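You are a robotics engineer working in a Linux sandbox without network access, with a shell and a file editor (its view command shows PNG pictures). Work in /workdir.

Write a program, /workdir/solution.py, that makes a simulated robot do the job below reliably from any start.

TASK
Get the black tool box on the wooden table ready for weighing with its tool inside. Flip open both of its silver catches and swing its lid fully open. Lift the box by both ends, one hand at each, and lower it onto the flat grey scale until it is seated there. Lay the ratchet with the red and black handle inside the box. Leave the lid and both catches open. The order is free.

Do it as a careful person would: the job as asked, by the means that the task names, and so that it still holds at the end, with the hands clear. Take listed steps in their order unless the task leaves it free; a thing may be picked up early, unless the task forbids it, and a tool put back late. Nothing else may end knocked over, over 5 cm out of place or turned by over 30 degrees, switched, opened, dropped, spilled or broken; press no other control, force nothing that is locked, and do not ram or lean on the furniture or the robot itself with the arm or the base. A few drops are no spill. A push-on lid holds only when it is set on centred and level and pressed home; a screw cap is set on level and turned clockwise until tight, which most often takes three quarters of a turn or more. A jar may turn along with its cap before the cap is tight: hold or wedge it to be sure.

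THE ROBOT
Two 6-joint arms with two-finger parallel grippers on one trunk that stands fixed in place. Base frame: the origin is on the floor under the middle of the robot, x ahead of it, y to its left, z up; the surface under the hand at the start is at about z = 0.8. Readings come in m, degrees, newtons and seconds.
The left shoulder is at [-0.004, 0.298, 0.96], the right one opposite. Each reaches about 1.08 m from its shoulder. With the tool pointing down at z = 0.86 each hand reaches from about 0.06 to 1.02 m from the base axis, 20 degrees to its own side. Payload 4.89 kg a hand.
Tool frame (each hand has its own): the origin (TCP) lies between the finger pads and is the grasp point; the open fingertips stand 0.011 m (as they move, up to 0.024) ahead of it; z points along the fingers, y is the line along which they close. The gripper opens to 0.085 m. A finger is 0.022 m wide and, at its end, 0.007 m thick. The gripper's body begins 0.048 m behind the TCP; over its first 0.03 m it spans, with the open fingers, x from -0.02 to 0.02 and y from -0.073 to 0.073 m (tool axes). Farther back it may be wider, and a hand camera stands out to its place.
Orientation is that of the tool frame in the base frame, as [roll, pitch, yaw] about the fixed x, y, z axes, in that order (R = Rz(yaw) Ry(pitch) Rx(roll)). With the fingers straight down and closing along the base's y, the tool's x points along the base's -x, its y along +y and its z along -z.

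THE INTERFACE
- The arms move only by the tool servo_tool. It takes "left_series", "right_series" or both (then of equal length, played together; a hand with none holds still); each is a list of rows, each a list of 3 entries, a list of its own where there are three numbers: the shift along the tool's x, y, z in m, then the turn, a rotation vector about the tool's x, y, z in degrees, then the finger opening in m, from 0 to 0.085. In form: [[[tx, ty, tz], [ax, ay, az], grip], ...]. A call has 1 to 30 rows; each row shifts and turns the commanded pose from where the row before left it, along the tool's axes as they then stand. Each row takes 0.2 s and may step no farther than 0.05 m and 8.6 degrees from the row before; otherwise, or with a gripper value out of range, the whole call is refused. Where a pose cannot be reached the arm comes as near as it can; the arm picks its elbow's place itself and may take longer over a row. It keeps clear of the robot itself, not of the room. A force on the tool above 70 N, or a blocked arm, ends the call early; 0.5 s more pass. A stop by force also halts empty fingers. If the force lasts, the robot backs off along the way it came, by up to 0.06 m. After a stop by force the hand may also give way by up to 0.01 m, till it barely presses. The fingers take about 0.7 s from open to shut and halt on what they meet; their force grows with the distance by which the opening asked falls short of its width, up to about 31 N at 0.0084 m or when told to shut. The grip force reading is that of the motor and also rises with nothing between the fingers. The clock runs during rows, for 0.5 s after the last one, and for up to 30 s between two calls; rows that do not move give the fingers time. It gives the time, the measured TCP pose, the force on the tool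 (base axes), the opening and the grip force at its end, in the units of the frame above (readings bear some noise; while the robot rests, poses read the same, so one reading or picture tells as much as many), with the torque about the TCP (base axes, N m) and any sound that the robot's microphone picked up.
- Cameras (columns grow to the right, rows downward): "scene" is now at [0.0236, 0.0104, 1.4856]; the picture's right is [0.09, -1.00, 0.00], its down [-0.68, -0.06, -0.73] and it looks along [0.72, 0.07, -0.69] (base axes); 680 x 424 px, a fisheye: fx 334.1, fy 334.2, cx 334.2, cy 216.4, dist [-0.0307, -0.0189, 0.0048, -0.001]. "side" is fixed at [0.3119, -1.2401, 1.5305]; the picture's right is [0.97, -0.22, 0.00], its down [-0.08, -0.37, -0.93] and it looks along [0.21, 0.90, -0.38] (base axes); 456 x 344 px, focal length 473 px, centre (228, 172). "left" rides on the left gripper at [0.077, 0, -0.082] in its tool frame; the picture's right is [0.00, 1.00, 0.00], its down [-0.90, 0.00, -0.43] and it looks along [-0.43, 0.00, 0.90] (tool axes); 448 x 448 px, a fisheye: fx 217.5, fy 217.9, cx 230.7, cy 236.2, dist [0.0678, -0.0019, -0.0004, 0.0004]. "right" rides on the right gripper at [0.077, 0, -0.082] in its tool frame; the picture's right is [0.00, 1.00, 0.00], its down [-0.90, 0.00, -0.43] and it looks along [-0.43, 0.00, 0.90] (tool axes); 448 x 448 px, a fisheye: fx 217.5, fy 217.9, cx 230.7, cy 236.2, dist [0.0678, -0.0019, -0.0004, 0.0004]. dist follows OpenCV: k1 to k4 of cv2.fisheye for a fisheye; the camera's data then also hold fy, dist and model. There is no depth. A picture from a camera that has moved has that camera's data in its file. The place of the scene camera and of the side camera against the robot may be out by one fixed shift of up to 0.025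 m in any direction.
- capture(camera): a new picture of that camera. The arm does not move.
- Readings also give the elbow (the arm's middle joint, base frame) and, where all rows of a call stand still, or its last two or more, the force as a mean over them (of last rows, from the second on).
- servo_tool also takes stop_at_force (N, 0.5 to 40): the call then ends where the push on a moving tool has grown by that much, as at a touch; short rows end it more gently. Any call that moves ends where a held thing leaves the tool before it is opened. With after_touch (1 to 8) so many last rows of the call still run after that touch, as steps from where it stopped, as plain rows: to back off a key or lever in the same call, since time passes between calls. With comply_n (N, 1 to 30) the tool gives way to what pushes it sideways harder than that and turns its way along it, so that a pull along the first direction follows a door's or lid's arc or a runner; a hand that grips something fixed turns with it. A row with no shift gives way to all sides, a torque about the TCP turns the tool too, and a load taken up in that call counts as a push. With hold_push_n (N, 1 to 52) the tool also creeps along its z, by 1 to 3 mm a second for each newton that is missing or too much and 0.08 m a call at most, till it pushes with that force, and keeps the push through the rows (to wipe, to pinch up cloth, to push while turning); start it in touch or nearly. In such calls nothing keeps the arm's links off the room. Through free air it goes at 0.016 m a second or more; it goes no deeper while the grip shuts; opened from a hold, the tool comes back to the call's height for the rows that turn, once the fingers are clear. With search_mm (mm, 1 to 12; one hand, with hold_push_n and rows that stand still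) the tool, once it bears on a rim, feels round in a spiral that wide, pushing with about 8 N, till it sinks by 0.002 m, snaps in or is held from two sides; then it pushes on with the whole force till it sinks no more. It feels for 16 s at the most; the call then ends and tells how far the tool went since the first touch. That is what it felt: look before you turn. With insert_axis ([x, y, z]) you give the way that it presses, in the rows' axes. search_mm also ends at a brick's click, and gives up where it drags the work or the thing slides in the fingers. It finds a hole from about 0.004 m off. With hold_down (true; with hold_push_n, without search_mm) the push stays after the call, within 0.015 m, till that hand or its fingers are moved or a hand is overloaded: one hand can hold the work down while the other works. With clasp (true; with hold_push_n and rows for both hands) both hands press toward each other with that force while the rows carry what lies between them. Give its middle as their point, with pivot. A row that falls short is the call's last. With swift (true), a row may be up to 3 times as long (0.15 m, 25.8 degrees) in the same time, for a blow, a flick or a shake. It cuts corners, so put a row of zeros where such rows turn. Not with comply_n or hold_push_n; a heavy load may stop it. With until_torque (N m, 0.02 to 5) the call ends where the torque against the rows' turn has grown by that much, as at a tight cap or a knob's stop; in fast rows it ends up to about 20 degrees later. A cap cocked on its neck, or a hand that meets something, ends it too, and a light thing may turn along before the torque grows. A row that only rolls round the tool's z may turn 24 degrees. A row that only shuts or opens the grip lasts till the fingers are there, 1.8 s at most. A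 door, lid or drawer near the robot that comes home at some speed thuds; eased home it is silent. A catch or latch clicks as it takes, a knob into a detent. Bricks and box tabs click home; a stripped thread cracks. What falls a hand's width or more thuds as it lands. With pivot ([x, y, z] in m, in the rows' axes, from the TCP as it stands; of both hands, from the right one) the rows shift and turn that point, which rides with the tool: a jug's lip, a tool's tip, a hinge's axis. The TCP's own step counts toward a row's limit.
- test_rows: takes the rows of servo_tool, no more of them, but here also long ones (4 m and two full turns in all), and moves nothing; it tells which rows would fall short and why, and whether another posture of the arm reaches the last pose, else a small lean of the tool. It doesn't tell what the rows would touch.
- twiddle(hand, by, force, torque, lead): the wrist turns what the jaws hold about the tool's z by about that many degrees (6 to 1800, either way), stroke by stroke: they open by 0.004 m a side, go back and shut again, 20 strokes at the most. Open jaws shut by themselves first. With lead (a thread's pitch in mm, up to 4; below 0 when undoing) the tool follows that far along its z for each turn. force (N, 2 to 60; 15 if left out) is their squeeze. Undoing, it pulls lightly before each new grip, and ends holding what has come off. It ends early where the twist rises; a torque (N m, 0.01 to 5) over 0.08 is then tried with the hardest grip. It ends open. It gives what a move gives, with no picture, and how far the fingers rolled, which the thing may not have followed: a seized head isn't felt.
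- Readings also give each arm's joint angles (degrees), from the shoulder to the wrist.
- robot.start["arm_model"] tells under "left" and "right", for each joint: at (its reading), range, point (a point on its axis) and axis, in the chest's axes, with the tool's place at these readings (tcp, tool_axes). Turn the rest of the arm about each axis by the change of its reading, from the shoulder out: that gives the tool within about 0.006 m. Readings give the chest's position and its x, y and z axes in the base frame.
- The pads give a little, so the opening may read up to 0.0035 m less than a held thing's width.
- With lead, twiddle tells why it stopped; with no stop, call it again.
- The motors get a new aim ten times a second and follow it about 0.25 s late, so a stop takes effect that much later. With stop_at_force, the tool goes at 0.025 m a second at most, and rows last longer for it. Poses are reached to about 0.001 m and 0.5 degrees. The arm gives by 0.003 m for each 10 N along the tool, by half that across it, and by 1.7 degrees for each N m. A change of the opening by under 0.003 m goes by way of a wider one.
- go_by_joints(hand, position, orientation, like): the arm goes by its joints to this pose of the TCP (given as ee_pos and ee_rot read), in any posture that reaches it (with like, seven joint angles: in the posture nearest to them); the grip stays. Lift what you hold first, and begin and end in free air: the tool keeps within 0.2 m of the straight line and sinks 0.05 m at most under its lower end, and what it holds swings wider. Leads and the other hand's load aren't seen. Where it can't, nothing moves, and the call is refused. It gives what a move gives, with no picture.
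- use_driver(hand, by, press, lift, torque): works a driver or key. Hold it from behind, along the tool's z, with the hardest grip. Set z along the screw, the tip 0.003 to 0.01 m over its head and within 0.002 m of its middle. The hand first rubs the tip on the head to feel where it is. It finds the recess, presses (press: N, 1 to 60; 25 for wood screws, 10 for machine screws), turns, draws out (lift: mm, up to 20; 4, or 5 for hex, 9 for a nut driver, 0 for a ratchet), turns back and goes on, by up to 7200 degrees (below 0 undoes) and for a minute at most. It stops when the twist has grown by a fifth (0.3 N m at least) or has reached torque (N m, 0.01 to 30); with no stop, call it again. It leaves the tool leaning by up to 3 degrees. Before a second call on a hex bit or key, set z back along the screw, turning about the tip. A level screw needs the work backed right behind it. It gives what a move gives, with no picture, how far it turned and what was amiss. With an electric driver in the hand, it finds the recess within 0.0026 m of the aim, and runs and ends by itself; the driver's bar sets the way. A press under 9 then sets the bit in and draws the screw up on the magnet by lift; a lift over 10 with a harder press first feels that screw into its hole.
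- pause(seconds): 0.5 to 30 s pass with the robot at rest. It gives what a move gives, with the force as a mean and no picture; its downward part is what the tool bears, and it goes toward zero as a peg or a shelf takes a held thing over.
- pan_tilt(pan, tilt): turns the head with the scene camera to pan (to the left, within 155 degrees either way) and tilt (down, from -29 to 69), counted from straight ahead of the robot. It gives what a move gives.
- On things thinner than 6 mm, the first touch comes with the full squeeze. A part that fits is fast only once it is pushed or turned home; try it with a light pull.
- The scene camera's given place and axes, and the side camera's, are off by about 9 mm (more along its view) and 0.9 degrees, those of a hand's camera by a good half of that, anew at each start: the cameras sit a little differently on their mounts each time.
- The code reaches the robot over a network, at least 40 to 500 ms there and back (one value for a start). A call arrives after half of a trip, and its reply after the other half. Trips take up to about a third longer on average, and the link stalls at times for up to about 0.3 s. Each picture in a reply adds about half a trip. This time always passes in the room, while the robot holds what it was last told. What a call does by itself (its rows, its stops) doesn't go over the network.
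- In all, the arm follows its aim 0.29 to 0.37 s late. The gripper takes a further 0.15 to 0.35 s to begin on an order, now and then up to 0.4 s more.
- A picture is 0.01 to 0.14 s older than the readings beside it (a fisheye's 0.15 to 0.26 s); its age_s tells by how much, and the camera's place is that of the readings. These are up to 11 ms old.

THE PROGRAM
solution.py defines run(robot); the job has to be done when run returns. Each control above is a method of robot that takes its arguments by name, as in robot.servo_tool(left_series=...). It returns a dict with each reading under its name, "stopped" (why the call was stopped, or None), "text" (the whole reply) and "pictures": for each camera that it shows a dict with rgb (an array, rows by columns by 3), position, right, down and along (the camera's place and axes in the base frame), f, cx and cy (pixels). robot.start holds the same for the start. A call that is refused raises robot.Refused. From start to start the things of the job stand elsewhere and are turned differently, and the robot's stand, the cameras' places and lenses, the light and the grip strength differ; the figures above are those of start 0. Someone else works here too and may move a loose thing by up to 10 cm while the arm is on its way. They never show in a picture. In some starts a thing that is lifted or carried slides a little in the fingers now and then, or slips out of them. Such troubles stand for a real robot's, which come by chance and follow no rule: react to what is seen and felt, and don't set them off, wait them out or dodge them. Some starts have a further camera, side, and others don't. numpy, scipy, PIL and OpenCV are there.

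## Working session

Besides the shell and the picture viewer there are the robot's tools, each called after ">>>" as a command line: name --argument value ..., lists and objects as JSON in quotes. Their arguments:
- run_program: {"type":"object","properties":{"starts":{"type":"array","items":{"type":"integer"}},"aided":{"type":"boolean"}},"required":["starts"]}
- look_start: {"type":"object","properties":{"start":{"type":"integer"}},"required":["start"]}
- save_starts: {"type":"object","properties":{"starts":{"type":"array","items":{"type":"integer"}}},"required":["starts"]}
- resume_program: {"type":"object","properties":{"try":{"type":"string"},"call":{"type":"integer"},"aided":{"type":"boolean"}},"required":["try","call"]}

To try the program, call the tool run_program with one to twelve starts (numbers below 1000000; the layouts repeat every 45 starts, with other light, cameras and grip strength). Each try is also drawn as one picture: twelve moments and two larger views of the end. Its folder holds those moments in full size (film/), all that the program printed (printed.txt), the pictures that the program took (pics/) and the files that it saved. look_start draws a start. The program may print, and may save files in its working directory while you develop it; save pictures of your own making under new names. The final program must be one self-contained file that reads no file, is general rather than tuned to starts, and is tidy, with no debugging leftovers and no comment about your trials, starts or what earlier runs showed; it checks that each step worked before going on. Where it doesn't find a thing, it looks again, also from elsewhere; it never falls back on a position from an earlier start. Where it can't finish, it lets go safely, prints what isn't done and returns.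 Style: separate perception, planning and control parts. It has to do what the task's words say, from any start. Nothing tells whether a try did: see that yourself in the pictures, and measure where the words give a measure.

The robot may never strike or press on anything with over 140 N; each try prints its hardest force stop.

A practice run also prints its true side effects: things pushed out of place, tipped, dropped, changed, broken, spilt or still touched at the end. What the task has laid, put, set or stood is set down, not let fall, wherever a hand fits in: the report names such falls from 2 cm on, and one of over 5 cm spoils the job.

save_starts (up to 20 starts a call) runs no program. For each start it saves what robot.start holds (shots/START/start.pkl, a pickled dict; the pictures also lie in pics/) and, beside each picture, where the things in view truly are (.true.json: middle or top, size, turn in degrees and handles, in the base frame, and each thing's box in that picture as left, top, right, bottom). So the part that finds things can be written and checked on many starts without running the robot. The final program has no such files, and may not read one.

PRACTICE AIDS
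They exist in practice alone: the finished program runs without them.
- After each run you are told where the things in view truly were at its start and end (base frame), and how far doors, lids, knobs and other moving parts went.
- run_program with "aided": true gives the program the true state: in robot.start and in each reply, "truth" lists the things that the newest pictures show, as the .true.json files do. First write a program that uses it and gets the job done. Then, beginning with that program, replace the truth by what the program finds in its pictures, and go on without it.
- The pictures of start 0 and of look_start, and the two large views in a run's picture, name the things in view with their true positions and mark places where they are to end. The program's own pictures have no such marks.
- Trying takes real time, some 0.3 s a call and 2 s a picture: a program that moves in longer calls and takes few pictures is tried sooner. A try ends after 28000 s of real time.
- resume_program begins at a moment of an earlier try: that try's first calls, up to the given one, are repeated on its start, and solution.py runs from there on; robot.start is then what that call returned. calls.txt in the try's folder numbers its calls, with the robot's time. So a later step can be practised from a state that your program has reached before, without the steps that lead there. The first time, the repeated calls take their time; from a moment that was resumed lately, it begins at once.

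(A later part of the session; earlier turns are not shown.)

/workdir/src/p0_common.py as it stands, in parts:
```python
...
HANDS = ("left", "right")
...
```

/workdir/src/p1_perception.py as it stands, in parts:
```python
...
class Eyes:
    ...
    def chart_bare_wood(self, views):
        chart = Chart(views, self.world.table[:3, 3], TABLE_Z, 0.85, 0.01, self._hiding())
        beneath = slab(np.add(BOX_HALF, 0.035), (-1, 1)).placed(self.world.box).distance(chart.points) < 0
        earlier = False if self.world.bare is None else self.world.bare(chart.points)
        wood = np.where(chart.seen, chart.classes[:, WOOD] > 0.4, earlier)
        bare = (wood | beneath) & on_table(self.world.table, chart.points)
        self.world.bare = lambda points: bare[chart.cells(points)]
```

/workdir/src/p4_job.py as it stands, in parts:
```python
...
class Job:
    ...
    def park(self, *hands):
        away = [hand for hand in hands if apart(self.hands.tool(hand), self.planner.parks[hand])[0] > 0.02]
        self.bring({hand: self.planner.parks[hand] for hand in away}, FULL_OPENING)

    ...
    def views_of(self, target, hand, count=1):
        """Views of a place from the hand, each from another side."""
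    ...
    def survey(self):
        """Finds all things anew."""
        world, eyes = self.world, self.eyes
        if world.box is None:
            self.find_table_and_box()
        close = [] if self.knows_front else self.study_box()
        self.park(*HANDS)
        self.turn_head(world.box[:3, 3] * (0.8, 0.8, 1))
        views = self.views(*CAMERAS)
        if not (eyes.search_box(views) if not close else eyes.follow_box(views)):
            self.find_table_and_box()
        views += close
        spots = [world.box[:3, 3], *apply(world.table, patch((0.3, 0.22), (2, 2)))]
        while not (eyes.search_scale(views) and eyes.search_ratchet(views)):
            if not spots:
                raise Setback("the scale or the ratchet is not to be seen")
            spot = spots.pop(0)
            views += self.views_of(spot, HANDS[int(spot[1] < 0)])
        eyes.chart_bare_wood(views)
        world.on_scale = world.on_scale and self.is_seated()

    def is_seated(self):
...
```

View /workdir/runs/027_start98/film.png

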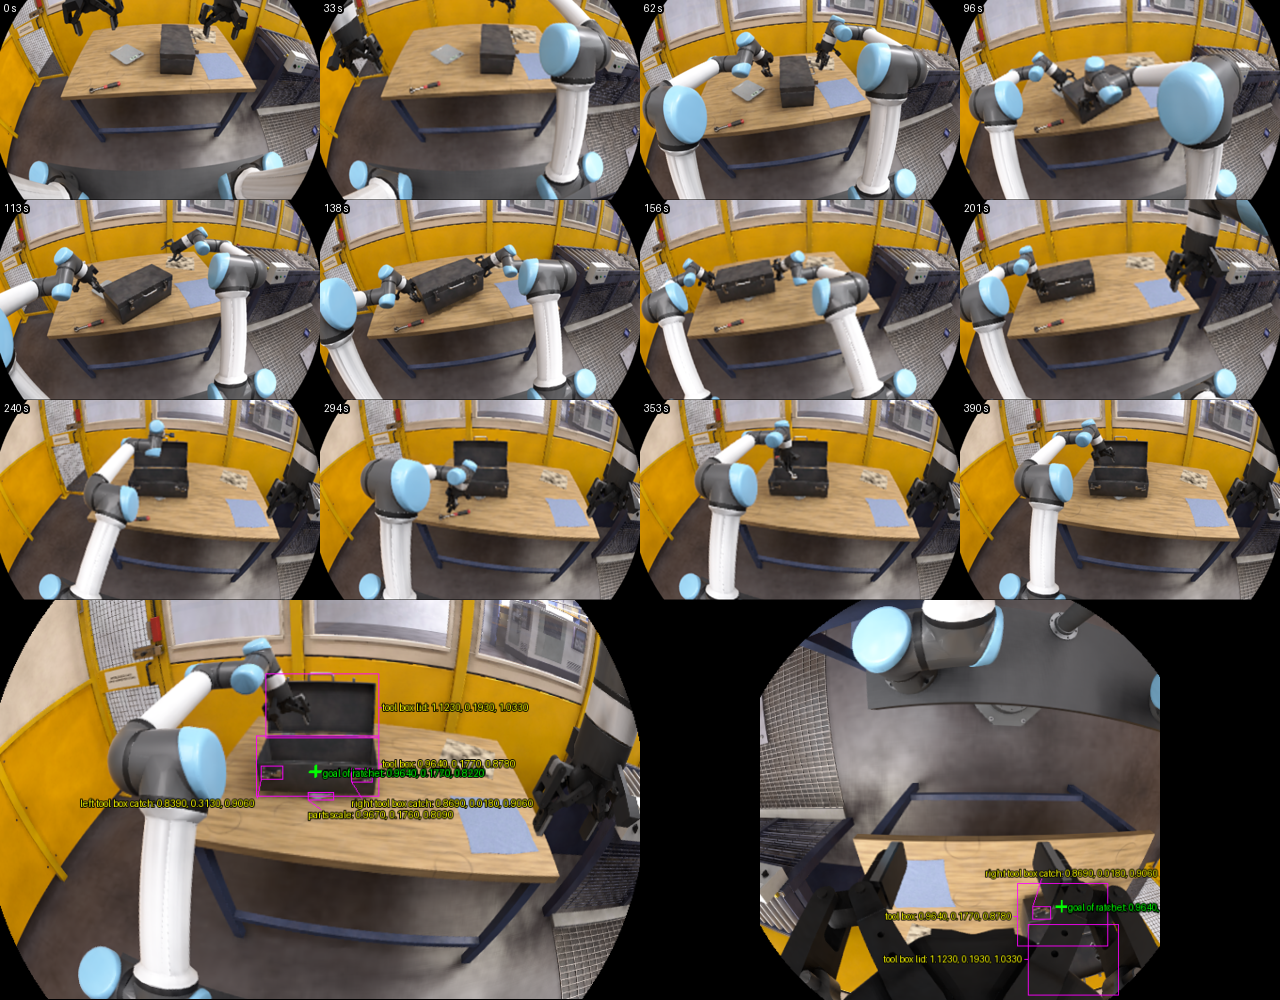

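```bash
cd /workdir && python3 - <<'EOF'
def rep(p,a,b):
    s=open(p).read(); assert s.count(a)==1,(p,a,s.count(a)); open(p,'w').write(s.replace(a,b))
P4='src/p4_job.py'
rep(P4,'''            views += self.views_of(spot, HANDS[int(spot[1] < 0)])
        eyes.chart_bare_wood(views)
''','''            views += self.views_of(spot, HANDS[int(spot[1] < 0)])
        self.park(*HANDS)
        eyes.chart_bare_wood(views)
''')
EOF
./build.sh dev.py
```

```text
2348 solution.py
```

>>> run_program --starts '[108,109,110,111,112,113,114,115,116,117,118,119]'

```text
start 108: the program ran to its end; ended at 42 s after 15 calls; force stops 0; side effects: none; picture: runs/028_start108/film.png
truly, at the start (base frame, m): left tool box catch middle [0.834, -0.319, 0.918], turned to 0.0 degrees (shut 0.0, open 80.0); right tool box catch middle [0.906, -0.073, 0.918], turned to 0.0 degrees (shut 0.0, open 80.0); tool box lid middle [0.768, -0.166, 0.952], turned to -0.0 degrees (shut 0.0, open 105.0); tool box middle [0.764, -0.165, 0.86], turned 164.0 degrees; parts scale middle [1.115, -0.296, 0.809], turned -110.0 degrees; ratchet middle [0.983, 0.115, 0.816], turned 72.0 degrees
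truly, at the end (base frame, m): left tool box catch middle [0.834, -0.319, 0.918], turned to 0.0 degrees (shut 0.0, open 80.0); right tool box catch middle [0.906, -0.073, 0.918], turned to 0.0 degrees (shut 0.0, open 80.0); tool box lid middle [0.768, -0.166, 0.952], turned to -0.0 degrees (shut 0.0, open 105.0); tool box middle [0.764, -0.165, 0.86], turned 164.0 degrees; parts scale middle [1.115, -0.296, 0.809], turned -110.0 degrees; ratchet middle [0.983, 0.115, 0.816], turned 72.0 degrees
truly, parts that move: left tool box catch turns from 0 (shut) to 80 (open) degrees: 0 at the start, 0 to 0 on the way, 0 at the end; right tool box catch turns from 0 (shut) to 80 (open) degrees: 0 at the start, 0 to 0 on the way, 0 at the end; tool box lid turns from 0 (shut) to 105 (open) degrees: -0 at the start, -0 to -0 on the way, -0 at the end
plan:  2s
No safe way to go on was found within the arms' reach.
Not done: both catches open, the lid open, the ratchet in the box, the box on the scale.
calls 15 clock 40.5

start 109: the program ran to its end; ended at 446 s after 180 calls; force stops 0; side effects: none; picture: runs/028_start109/film.png
truly, at the start (base frame, m): left tool box catch middle [0.8, 0.385, 0.918], turned to 0.0 degrees (shut 0.0, open 80.0); right tool box catch middle [0.791, 0.128, 0.918], turned to 0.0 degrees (shut 0.0, open 80.0); tool box lid middle [0.902, 0.253, 0.952], turned to -0.0 degrees (shut 0.0, open 105.0); tool box middle [0.906, 0.253, 0.86], turned -2.0 degrees; parts scale middle [0.56, 0.393, 0.809], turned -129.0 degrees; ratchet middle [0.76, -0.204, 0.816], turned -98.0 degrees
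truly, at the end (base frame, m): left tool box catch middle [0.633, 0.567, 0.906], turned to 80.0 degrees (shut 0.0, open 80.0); right tool box catch middle [0.374, 0.422, 0.906], turned to 80.0 degrees (shut 0.0, open 80.0); tool box lid middle [0.636, 0.259, 1.033], turned to 105.0 degrees (shut 0.0, open 105.0); tool box middle [0.558, 0.398, 0.878], turned -61.0 degrees; parts scale middle [0.56, 0.393, 0.809], turned -129.0 degrees; ratchet middle [0.527, 0.383, 0.838], turned 30.0 degrees; inside of the tool box top [0.558, 0.398, 0.822], turned -61.0 degrees
truly, parts that move: left tool box catch turns from 0 (shut) to 80 (open) degrees: 0 at the start, 0 to 80 on the way, 80 at the end; right tool box catch turns from 0 (shut) to 80 (open) degrees: 0 at the start, 0 to 80 on the way, 80 at the end; tool box lid turns from 0 (shut) to 105 (open) degrees: -0 at the start, -0 to 105 on the way, 105 at the end; parts scale tare button slides from 0 (shut) to 2 (open) mm: -0 at the start, -0 to 2 on the way, 2 at the end
plan: open carry(0.41,0.10,0) ratchet carryS(-0.00,0.02,105) 5s
Setback: a move was stopped: stopped in row 2 (right hand): the held thing left the tool; the commanded pose is now the measured one.
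plan: ratchet carryS(-0.00,-0.01,68) 2s
Setback: a move was stopped: stopped in row 1 (right hand): the held thing left the tool; the commanded pose is now the measured one.
plan: ratchet carryS(-0.00,-0.01,68) 2s
!! #117 heard: thud
Setback: a move was stopped: stopped in row 19 (right hand): the held thing left the tool; the commanded pose is now the measured one.
plan: ratchet carryS(-0.00,-0.01,68) 2s
The open box stands on the scale with the ratchet in it.
It lies over the scale's button.
calls 180 clock 446.3

start 110: the program ran to its end; ended at 332 s after 114 calls; force stops 0; side effects: none; picture: runs/028_start110/film.png
truly, at the start (base frame, m): left tool box catch middle [0.762, 0.261, 0.918], turned to 0.0 degrees (shut 0.0, open 80.0); right tool box catch middle [0.739, 0.006, 0.918], turned to 0.0 degrees (shut 0.0, open 80.0); tool box lid middle [0.857, 0.124, 0.952], turned to -0.0 degrees (shut 0.0, open 105.0); tool box middle [0.861, 0.124, 0.86], turned -5.0 degrees; parts scale middle [0.522, 0.235, 0.809], turned 99.0 degrees; ratchet middle [0.592, -0.154, 0.816], turned 124.0 degrees
truly, at the end (base frame, m): left tool box catch middle [0.339, 0.292, 0.905], turned to 80.0 degrees (shut 0.0, open 80.0); right tool box catch middle [0.495, 0.04, 0.905], turned to 80.0 degrees (shut 0.0, open 80.0); tool box lid middle [0.647, 0.308, 1.033], turned to 105.0 degrees (shut 0.0, open 105.0); tool box middle [0.511, 0.224, 0.878], turned 32.0 degrees; parts scale middle [0.522, 0.235, 0.809], turned 99.0 degrees; ratchet middle [0.535, 0.19, 0.838], turned 122.0 degrees; inside of the tool box top [0.511, 0.224, 0.821], turned 32.0 degrees
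truly, parts that move: left tool box catch turns from 0 (shut) to 80 (open) degrees: 0 at the start, 0 to 80 on the way, 80 at the end; right tool box catch turns from 0 (shut) to 80 (open) degrees: 0 at the start, 0 to 80 on the way, 80 at the end; tool box lid turns from 0 (shut) to 105 (open) degrees: -0 at the start, -0 to 105 on the way, 105 at the end; parts scale tare button slides from 0 (shut) to 2 (open) mm: -0 at the start, -0 to -0 on the way, -0 at the end
plan: open ratchet carryS(-0.00,0.01,-68) 1s
Setback: a move was stopped: stopped in row 8 (left hand): the held thing left the tool; the commanded pose is now the measured one.
plan: carryS(-0.00,0.01,-68) ratchet 0s
The open box stands on the scale with the ratchet in it.
calls 114 clock 329.7

start 111: the program ran to its end; ended at 312 s after 121 calls; force stops 0; side effects: none; picture: runs/028_start111/film.png
truly, at the start (base frame, m): left tool box catch middle [0.968, -0.015, 0.918], turned to 0.0 degrees (shut 0.0, open 80.0); right tool box catch middle [0.924, 0.238, 0.918], turned to 0.0 degrees (shut 0.0, open 80.0); tool box lid middle [0.841, 0.093, 0.952], turned to -0.0 degrees (shut 0.0, open 105.0); tool box middle [0.837, 0.093, 0.86], turned -170.0 degrees; parts scale middle [0.568, 0.032, 0.809], turned 160.0 degrees; ratchet middle [0.396, -0.301, 0.816], turned -158.0 degrees
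truly, at the end (base frame, m): left tool box catch middle [0.486, -0.141, 0.905], turned to 80.0 degrees (shut 0.0, open 80.0); right tool box catch middle [0.754, -0.014, 0.905], turned to 80.0 degrees (shut 0.0, open 80.0); tool box lid middle [0.505, 0.167, 1.033], turned to 105.0 degrees (shut 0.0, open 105.0); tool box middle [0.573, 0.023, 0.878], turned 115.0 degrees; parts scale middle [0.568, 0.032, 0.809], turned 160.0 degrees; ratchet middle [0.545, 0.007, 0.838], turned 24.0 degrees; inside of the tool box top [0.573, 0.023, 0.821], turned 115.0 degrees
truly, parts that move: left tool box catch turns from 0 (shut) to 80 (open) degrees: 0 at the start, 0 to 80 on the way, 80 at the end; right tool box catch turns from 0 (shut) to 80 (open) degrees: 0 at the start, 0 to 80 on the way, 80 at the end; tool box lid turns from 0 (shut) to 105 (open) degrees: -0 at the start, -0 to 105 on the way, 105 at the end; parts scale tare button slides from 0 (shut) to 2 (open) mm: -0 at the start, -0 to -0 on the way, -0 at the end
plan: carryS(-0.01,0.01,-45) open ratchet 1s
Setback: the ratchet does not stay in its place.
plan: ratchet 0s
The open box stands on the scale with the ratchet in it.
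calls 121 clock 311.0

start 112: the program ran to its end; ended at 253 s after 99 calls; force stops 0; side effects: none; picture: runs/028_start112/film.png
truly, at the start (base frame, m): left tool box catch middle [0.753, 0.05, 0.918], turned to 0.0 degrees (shut 0.0, open 80.0); right tool box catch middle [0.808, -0.201, 0.918], turned to 0.0 degrees (shut 0.0, open 80.0); tool box lid middle [0.885, -0.053, 0.952], turned to -0.0 degrees (shut 0.0, open 105.0); tool box middle [0.889, -0.052, 0.86], turned 12.0 degrees; parts scale middle [0.594, 0.068, 0.809], turned -64.0 degrees; ratchet middle [0.661, -0.315, 0.816], turned -57.0 degrees
truly, at the end (base frame, m): left tool box catch middle [0.417, 0.089, 0.905], turned to 80.0 degrees (shut 0.0, open 80.0); right tool box catch middle [0.641, -0.105, 0.905], turned to 80.0 degrees (shut 0.0, open 80.0); tool box lid middle [0.705, 0.196, 1.033], turned to 105.0 degrees (shut 0.0, open 105.0); tool box middle [0.601, 0.076, 0.878], turned 49.0 degrees; parts scale middle [0.594, 0.068, 0.809], turned -64.0 degrees; ratchet middle [0.625, 0.053, 0.838], turned 141.0 degrees; inside of the tool box top [0.601, 0.076, 0.821], turned 49.0 degrees
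truly, parts that move: left tool box catch turns from 0 (shut) to 80 (open) degrees: 0 at the start, 0 to 80 on the way, 80 at the end; right tool box catch turns from 0 (shut) to 80 (open) degrees: 0 at the start, 0 to 80 on the way, 80 at the end; tool box lid turns from 0 (shut) to 105 (open) degrees: -0 at the start, -0 to 105 on the way, 105 at the end; parts scale tare button slides from 0 (shut) to 2 (open) mm: -0 at the start, -0 to -0 on the way, -0 at the end
plan: open carryS(-0.00,0.01,112) ratchet 3s
The open box stands on the scale with the ratchet in it.
calls 99 clock 252.3

start 113: the program ran to its end; ended at 259 s after 101 calls; force stops 0; side effects: none; picture: runs/028_start113/film.png
truly, at the start (base frame, m): left tool box catch middle [0.554, -0.062, 0.918], turned to 0.0 degrees (shut 0.0, open 80.0); right tool box catch middle [0.81, -0.082, 0.918], turned to 0.0 degrees (shut 0.0, open 80.0); tool box lid middle [0.691, 0.035, 0.952], turned to -0.0 degrees (shut 0.0, open 105.0); tool box middle [0.691, 0.039, 0.86], turned 85.0 degrees; parts scale middle [0.334, 0.115, 0.809], turned 141.0 degrees; ratchet middle [0.304, -0.176, 0.816], turned -180.0 degrees
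truly, at the end (base frame, m): left tool box catch middle [0.168, 0.017, 0.905], turned to 80.0 degrees (shut 0.0, open 80.0); right tool box catch middle [0.461, -0.03, 0.905], turned to 80.0 degrees (shut 0.0, open 80.0); tool box lid middle [0.357, 0.26, 1.033], turned to 105.0 degrees (shut 0.0, open 105.0); tool box middle [0.332, 0.103, 0.878], turned 81.0 degrees; parts scale middle [0.334, 0.115, 0.809], turned 141.0 degrees; ratchet middle [0.365, 0.098, 0.838], turned 171.0 degrees; inside of the tool box top [0.332, 0.103, 0.821], turned 81.0 degrees
truly, parts that move: left tool box catch turns from 0 (shut) to 80 (open) degrees: 0 at the start, 0 to 80 on the way, 80 at the end; right tool box catch turns from 0 (shut) to 80 (open) degrees: 0 at the start, 0 to 80 on the way, 80 at the end; tool box lid turns from 0 (shut) to 105 (open) degrees: -0 at the start, -0 to 105 on the way, 105 at the end; parts scale tare button slides from 0 (shut) to 2 (open) mm: -0 at the start, -0 to -0 on the way, -0 at the end
plan: open ratchet carryS(-0.01,0.01,-60) 1s
The open box stands on the scale with the ratchet in it.
calls 101 clock 257.6

start 114: the program ran to its end; ended at 257 s after 99 calls; force stops 0; side effects: none; picture: runs/028_start114/film.png
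truly, at the start (base frame, m): left tool box catch middle [0.762, 0.328, 0.918], turned to 0.0 degrees (shut 0.0, open 80.0); right tool box catch middle [0.741, 0.072, 0.918], turned to 0.0 degrees (shut 0.0, open 80.0); tool box lid middle [0.858, 0.191, 0.952], turned to -0.0 degrees (shut 0.0, open 105.0); tool box middle [0.862, 0.191, 0.86], turned -5.0 degrees; parts scale middle [0.494, 0.271, 0.809], turned 59.0 degrees; ratchet middle [0.481, -0.225, 0.816], turned 66.0 degrees
truly, at the end (base frame, m): left tool box catch middle [0.357, 0.408, 0.905], turned to 80.0 degrees (shut 0.0, open 80.0); right tool box catch middle [0.388, 0.113, 0.905], turned to 80.0 degrees (shut 0.0, open 80.0); tool box lid middle [0.641, 0.289, 1.033], turned to 105.0 degrees (shut 0.0, open 105.0); tool box middle [0.483, 0.272, 0.878], turned 6.0 degrees; parts scale middle [0.494, 0.271, 0.809], turned 59.0 degrees; ratchet middle [0.488, 0.231, 0.838], turned 96.0 degrees; inside of the tool box top [0.483, 0.272, 0.821], turned 6.0 degrees
truly, parts that move: left tool box catch turns from 0 (shut) to 80 (open) degrees: 0 at the start, 0 to 80 on the way, 80 at the end; right tool box catch turns from 0 (shut) to 80 (open) degrees: 0 at the start, 0 to 80 on the way, 80 at the end; tool box lid turns from 0 (shut) to 105 (open) degrees: -0 at the start, -0 to 105 on the way, 105 at the end; parts scale tare button slides from 0 (shut) to 2 (open) mm: -0 at the start, -0 to -0 on the way, -0 at the end
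plan: open ratchet carryS(-0.01,0.01,-53) 2s
The open box stands on the scale with the ratchet in it.
calls 99 clock 255.4

start 115: the program ran to its end; ended at 406 s after 146 calls; force stops 0; side effects: none; picture: runs/028_start115/film.png
truly, at the start (base frame, m): left tool box catch middle [0.781, 0.182, 0.918], turned to 0.0 degrees (shut 0.0, open 80.0); right tool box catch middle [1.036, 0.206, 0.918], turned to 0.0 degrees (shut 0.0, open 80.0); tool box lid middle [0.898, 0.3, 0.952], turned to -0.0 degrees (shut 0.0, open 105.0); tool box middle [0.898, 0.304, 0.86], turned 95.0 degrees; parts scale middle [0.478, 0.28, 0.809], turned 155.0 degrees; ratchet middle [0.418, -0.243, 0.816], turned 141.0 degrees; parts scale tare button middle [0.464, 0.381, 0.819], slid to -0.0 (shut 0.0, open 0.002)
truly, at the end (base frame, m): left tool box catch middle [0.324, 0.167, 0.905], turned to 80.0 degrees (shut 0.0, open 80.0); right tool box catch middle [0.62, 0.154, 0.905], turned to 80.0 degrees (shut 0.0, open 80.0); tool box lid middle [0.484, 0.43, 1.033], turned to 105.0 degrees (shut 0.0, open 105.0); tool box middle [0.477, 0.271, 0.878], turned 87.0 degrees; parts scale middle [0.478, 0.28, 0.809], turned 155.0 degrees; ratchet middle [0.515, 0.271, 0.838], turned 177.0 degrees; inside of the tool box top [0.477, 0.271, 0.821], turned 87.0 degrees
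truly, parts that move: left tool box catch turns from 0 (shut) to 80 (open) degrees: 0 at the start, 0 to 80 on the way, 80 at the end; right tool box catch turns from 0 (shut) to 80 (open) degrees: 0 at the start, 0 to 80 on the way, 80 at the end; tool box lid turns from 0 (shut) to 105 (open) degrees: -0 at the start, -0 to 105 on the way, 105 at the end; parts scale tare button slides from 0 (shut) to 2 (open) mm: -0 at the start, -0 to -0 on the way, -0 at the end
plan: carry(0.76,-0.20,60) open ratchet carryS(-0.00,0.01,-68) 14s
Setback: a move was stopped: stopped in row 8 (right hand): the held thing left the tool; the commanded pose is now the measured one.
plan: ratchet carryS(-0.00,0.01,-67) 0s
The open box stands on the scale with the ratchet in it.
calls 146 clock 404.6

start 116: the program ran to its end; ended at 259 s after 102 calls; force stops 0; side effects: none; picture: runs/028_start116/film.png
truly, at the start (base frame, m): left tool box catch middle [0.748, 0.25, 0.918], turned to 0.0 degrees (shut 0.0, open 80.0); right tool box catch middle [0.83, 0.007, 0.918], turned to 0.0 degrees (shut 0.0, open 80.0); tool box lid middle [0.89, 0.163, 0.952], turned to -0.0 degrees (shut 0.0, open 105.0); tool box middle [0.894, 0.164, 0.86], turned 18.0 degrees; parts scale middle [0.553, 0.244, 0.809], turned 104.0 degrees; ratchet middle [0.5, -0.169, 0.816], turned 18.0 degrees
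truly, at the end (base frame, m): left tool box catch middle [0.365, 0.29, 0.905], turned to 80.0 degrees (shut 0.0, open 80.0); right tool box catch middle [0.541, 0.051, 0.905], turned to 80.0 degrees (shut 0.0, open 80.0); tool box lid middle [0.67, 0.331, 1.033], turned to 105.0 degrees (shut 0.0, open 105.0); tool box middle [0.542, 0.237, 0.878], turned 36.0 degrees; parts scale middle [0.553, 0.244, 0.809], turned 104.0 degrees; ratchet middle [0.56, 0.21, 0.838], turned 125.0 degrees; inside of the tool box top [0.542, 0.237, 0.821], turned 36.0 degrees
truly, parts that move: left tool box catch turns from 0 (shut) to 80 (open) degrees: 0 at the start, 0 to 80 on the way, 80 at the end; right tool box catch turns from 0 (shut) to 80 (open) degrees: 0 at the start, 0 to 80 on the way, 80 at the end; tool box lid turns from 0 (shut) to 105 (open) degrees: -0 at the start, -0 to 105 on the way, 105 at the end; parts scale tare button slides from 0 (shut) to 2 (open) mm: -0 at the start, -0 to -0 on the way, -0 at the end
plan: carryS(-0.00,0.01,-67) open ratchet 3s
The open box stands on the scale with the ratchet in it.
calls 102 clock 257.6

start 117: the program ran to its end; ended at 358 s after 137 calls; force stops 0; side effects: none; picture: runs/028_start117/film.png
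truly, at the start (base frame, m): left tool box catch middle [1.01, 0.002, 0.918], turned to 0.0 degrees (shut 0.0, open 80.0); right tool box catch middle [0.897, 0.232, 0.918], turned to 0.0 degrees (shut 0.0, open 80.0); tool box lid middle [0.857, 0.07, 0.952], turned to -0.0 degrees (shut 0.0, open 105.0); tool box middle [0.854, 0.068, 0.86], turned -154.0 degrees; parts scale middle [0.512, 0.332, 0.809], turned -87.0 degrees; ratchet middle [0.497, -0.23, 0.816], turned 111.0 degrees; parts scale tare button middle [0.429, 0.273, 0.819], slid to -0.0 (shut 0.0, open 0.002)
truly, at the end (base frame, m): left tool box catch middle [0.386, 0.192, 0.906], turned to 80.0 degrees (shut 0.0, open 80.0); right tool box catch middle [0.678, 0.242, 0.906], turned to 80.0 degrees (shut 0.0, open 80.0); tool box lid middle [0.487, 0.483, 1.033], turned to 105.0 degrees (shut 0.0, open 105.0); tool box middle [0.513, 0.326, 0.878], turned 100.0 degrees; parts scale middle [0.512, 0.332, 0.809], turned -87.0 degrees; ratchet middle [0.516, 0.322, 0.838], turned 40.0 degrees; inside of the tool box top [0.513, 0.326, 0.822], turned 100.0 degrees
truly, parts that move: left tool box catch turns from 0 (shut) to 80 (open) degrees: 0 at the start, 0 to 80 on the way, 80 at the end; right tool box catch turns from 0 (shut) to 80 (open) degrees: 0 at the start, 0 to 80 on the way, 80 at the end; tool box lid turns from 0 (shut) to 105 (open) degrees: -0 at the start, -0 to 105 on the way, 105 at the end; parts scale tare button slides from 0 (shut) to 2 (open) mm: -0 at the start, -0 to -0 on the way, -0 at the end
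plan: carry(0.56,0.00,-150) open carryS(0.01,0.00,-173) ratchet 30s
!! #95 the left forearm leant on something, up to 6 N
The open box stands on the scale with the ratchet in it.
It lies over the scale's button.
calls 137 clock 357.2

start 118: the program ran to its end; ended at 265 s after 100 calls; force stops 0; side effects: none; picture: runs/028_start118/film.png
truly, at the start (base frame, m): left tool box catch middle [0.861, 0.457, 0.918], turned to 0.0 degrees (shut 0.0, open 80.0); right tool box catch middle [0.736, 0.233, 0.918], turned to 0.0 degrees (shut 0.0, open 80.0); tool box lid middle [0.892, 0.293, 0.952], turned to -0.0 degrees (shut 0.0, open 105.0); tool box middle [0.895, 0.291, 0.86], turned -29.0 degrees; parts scale middle [0.494, 0.251, 0.809], turned 174.0 degrees; ratchet middle [0.493, -0.001, 0.816], turned 177.0 degrees
truly, at the end (base frame, m): left tool box catch middle [0.545, 0.423, 0.905], turned to 80.0 degrees (shut 0.0, open 80.0); right tool box catch middle [0.316, 0.233, 0.905], turned to 80.0 degrees (shut 0.0, open 80.0); tool box lid middle [0.603, 0.12, 1.033], turned to 105.0 degrees (shut 0.0, open 105.0); tool box middle [0.501, 0.243, 0.878], turned -50.0 degrees; parts scale middle [0.494, 0.251, 0.809], turned 174.0 degrees; ratchet middle [0.452, 0.202, 0.838], turned 40.0 degrees; inside of the tool box top [0.501, 0.243, 0.821], turned -50.0 degrees
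truly, parts that move: left tool box catch turns from 0 (shut) to 80 (open) degrees: 0 at the start, 0 to 80 on the way, 80 at the end; right tool box catch turns from 0 (shut) to 80 (open) degrees: 0 at the start, 0 to 80 on the way, 80 at the end; tool box lid turns from 0 (shut) to 105 (open) degrees: -0 at the start, -0 to 105 on the way, 105 at the end; parts scale tare button slides from 0 (shut) to 2 (open) mm: -0 at the start, -0 to -0 on the way, -0 at the end
plan: open ratchet carryS(-0.01,0.01,135) 2s
The open box stands on the scale with the ratchet in it.
calls 100 clock 264.5

start 119: the program ran to its end; ended at 293 s after 113 calls; force stops 0; side effects: none; picture: runs/028_start119/film.png
truly, at the start (base frame, m): left tool box catch middle [0.795, 0.029, 0.918], turned to 0.0 degrees (shut 0.0, open 80.0); right tool box catch middle [0.557, -0.068, 0.918], turned to 0.0 degrees (shut 0.0, open 80.0); tool box lid middle [0.717, -0.119, 0.952], turned to -0.0 degrees (shut 0.0, open 105.0); tool box middle [0.718, -0.122, 0.86], turned -68.0 degrees; parts scale middle [0.315, 0.023, 0.809], turned -1.0 degrees; ratchet middle [0.547, -0.34, 0.816], turned 1.0 degrees
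truly, at the end (base frame, m): left tool box catch middle [0.309, 0.22, 0.905], turned to 80.0 degrees (shut 0.0, open 80.0); right tool box catch middle [0.128, -0.016, 0.905], turned to 80.0 degrees (shut 0.0, open 80.0); tool box lid middle [0.433, -0.062, 1.033], turned to 105.0 degrees (shut 0.0, open 105.0); tool box middle [0.306, 0.035, 0.878], turned -37.0 degrees; parts scale middle [0.315, 0.023, 0.809], turned -1.0 degrees; ratchet middle [0.282, 0.022, 0.838], turned -112.0 degrees; inside of the tool box top [0.306, 0.035, 0.821], turned -37.0 degrees
truly, parts that move: left tool box catch turns from 0 (shut) to 80 (open) degrees: 0 at the start, 0 to 80 on the way, 80 at the end; right tool box catch turns from 0 (shut) to 80 (open) degrees: 0 at the start, 0 to 80 on the way, 80 at the end; tool box lid turns from 0 (shut) to 105 (open) degrees: -0 at the start, -0 to 105 on the way, 105 at the end; parts scale tare button slides from 0 (shut) to 2 (open) mm: -0 at the start, -0 to -0 on the way, -0 at the end
plan: open carryS(-0.01,0.01,-38) ratchet 2s
The open box stands on the scale with the ratchet in it.
calls 113 clock 291.5
```

```bash
cd /workdir && echo 111; grep -v Tracker.update runs/028_start111/trace.txt | cut -c1-170 | grep -A22 -m1 "Job.put_ratchet_in"; echo 117; grep -v Tracker.update runs/028_start117/trace.txt | cut -c1-260 | grep -B12 -A6 "leant"; echo 109;  grep -E "search_scale|search_box|^plan" runs/028_start109/trace.txt | uniq | cut -c1-120
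```

```text
111
Job.put_ratchet_in
  #79 t212 n24 r [ 0.365 -0.316  1.028] F[-0.2 -0.4 -0.2] M[-0.04  0.03  0.05] w0.0480 
  #80 pic right
Eyes.search_ratchet -> True in=False (0.3958 -0.3021 -157.9)
  #81 t220 n11 r [ 0.361 -0.316  0.878] F[ 0.2 -0.1 -0.2] M[0.   0.02 0.03] w0.0480 
  #82 pic right
Eyes.search_ratchet -> True in=False (0.4769 -0.2713 -149.4)
  #83 t222 n3 r [ 0.362 -0.315  0.979] F[ 0.3  0.5 -1.5] M[-0.02  0.03  0.  ] w0.0480 
  #84 t224 n7 r [ 0.447 -0.288  1.028] F[0.2 0.2 0.2] M[0.   0.01 0.  ] w0.0480 
  #85 pic right
Eyes.search_ratchet -> True in=False (0.3953 -0.3017 -157.5)
  #86 t227 n7 r [ 0.362 -0.316  1.025] F[-0.5  0.1 -0.2] M[0.   0.   0.01] w0.0480 
  #87 pic right
Eyes.search_ratchet -> True in=False (0.3954 -0.3018 -158.1)
  #88 t235 n11 r [ 0.363 -0.316  0.878] F[-0.1 -0.4 -0.2] M[ 0.02  0.03 -0.03] w0.0480 
  #89 pic right
Eyes.search_ratchet -> True in=False (0.4773 -0.2678 -161.2)
  #90 t237 n3 r [ 0.363 -0.315  0.978] F[ 0.1 -1.2 -0.3] M[-0.01 -0.03  0.  ] w0.0480 
SETBACK the ratchet does not stay in its place
Job.let_go
  #91 t240 n5 r [ 0.362 -0.315  1.028] F[0.  0.1 0.2] M[ 0.   -0.02  0.  ] w0.0480 
Job.survey
  #92 t243 n12 r [ 0.3   -0.272  1.262] F[-0.2  0.1  0.3] M[0.   0.   0.01] w0.0852 
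117
  #87 t258 n12 l [0.54  0.325 0.952] F[  1.    2.9 -11.4] M[ 0.1  -0.07  0.02] w0.0044 r [ 0.467 -0.064  0.952] F[ -1.   -2.5 -11.1] M[ 0.01 -0.02  0.09] w0.0042 
  #88 pic scene
Eyes.search_scale -> True (0.5122 0.3321 -87.5)
  #89 t262 n12 l [0.582 0.361 0.951] F[  1.7   3.1 -11.1] M[ 0.02 -0.03 -0.05] w0.0044 r [0.419 0.001 0.953] F[ -1.6  -2.7 -11.2] M[-0.02 -0.05  0.12] w0.0042 
  #90 pic scene
Eyes.search_scale -> True (0.5122 0.3321 -87.5)
  #91 t265 n12 l [0.622 0.386 0.95 ] F[  1.4   1.3 -11.3] M[ 0.07  0.02 -0.01] w0.0044 r [0.378 0.073 0.951] F[ -1.2  -1.1 -10.9] M[-0.05 -0.17  0.08] w0.0042 
  #92 pic scene
Eyes.search_scale -> True (0.5122 0.3321 -87.5)
  #93 t268 n12 l [0.656 0.398 0.951] F[  4.4   3.4 -11.3] M[ 0.1  -0.05 -0.15] w0.0044 r [0.344 0.155 0.952] F[ -4.2  -3.  -10.9] M[-0.16 -0.06  0.19] w0.0042 
  #94 pic scene
Eyes.search_scale -> True (0.5122 0.3321 -87.5)
  #95 t272 n12 l [0.683 0.403 0.951] F[  4.9   2.  -11.4] M[ 0.05 -0.03 -0.13] w0.0044 r [0.321 0.242 0.951] F[ -4.9  -1.5 -10.5] M[-0.12 -0.13  0.13] w0.0042 ['the left forearm leant on something, up to 6 N']
  #96 pic scene
Eyes.search_scale -> True (0.5122 0.3321 -87.5)
  #97 t275 n12 l [0.701 0.401 0.951] F[  6.3   1.4 -11.3] M[ 0.07 -0.03 -0.16] w0.0044 r [0.311 0.332 0.95 ] F[ -6.1  -1.2 -10.6] M[-0.17 -0.11  0.11] w0.0042 
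  #98 pic scene
Eyes.search_scale -> True (0.5122 0.3321 -87.5)
  #99 t278 n8 l [0.701 0.4   0.935] F[  5.4   0.9 -11.6] M[-0.02 -0.08 -0.15] w0.0044 r [0.311 0.331 0.934] F[ -5.3  -0.8 -10.8] M[-0.05 -0.15  0.11] w0.0042 
109
Eyes.search_box -> True lid 0 (0.9058 0.2513 -1.6) sp4.8
Eyes.search_scale -> True (0.5610 0.3924 -128.7)
plan: open carry(0.41,0.10,0) ratchet carryS(-0.00,0.02,105) 5s
Eyes.search_scale -> True (0.5610 0.3924 -128.7)
Eyes.search_box -> True lid 105 (0.4104 0.0988 -0.1) sp0.8
Eyes.search_scale -> True (0.5610 0.3924 -128.1)
plan: ratchet carryS(-0.00,-0.01,68) 2s
Eyes.search_box -> True lid 105 (0.4108 0.0987 -0.1) sp0.8
Eyes.search_scale -> True (0.5610 0.3924 -128.1)
plan: ratchet carryS(-0.00,-0.01,68) 2s
Eyes.search_box -> True lid 105 (0.4107 0.0988 -0.1) sp0.8
Eyes.search_scale -> True (0.5610 0.3924 -128.1)
plan: ratchet carryS(-0.00,-0.01,68) 2s
Eyes.search_scale -> True (0.5610 0.3924 -128.1)
Eyes.search_box -> True lid 105 (0.5594 0.3989 -61.1) sp1.0
Eyes.search_scale -> True (0.5610 0.3924 -128.1)
```

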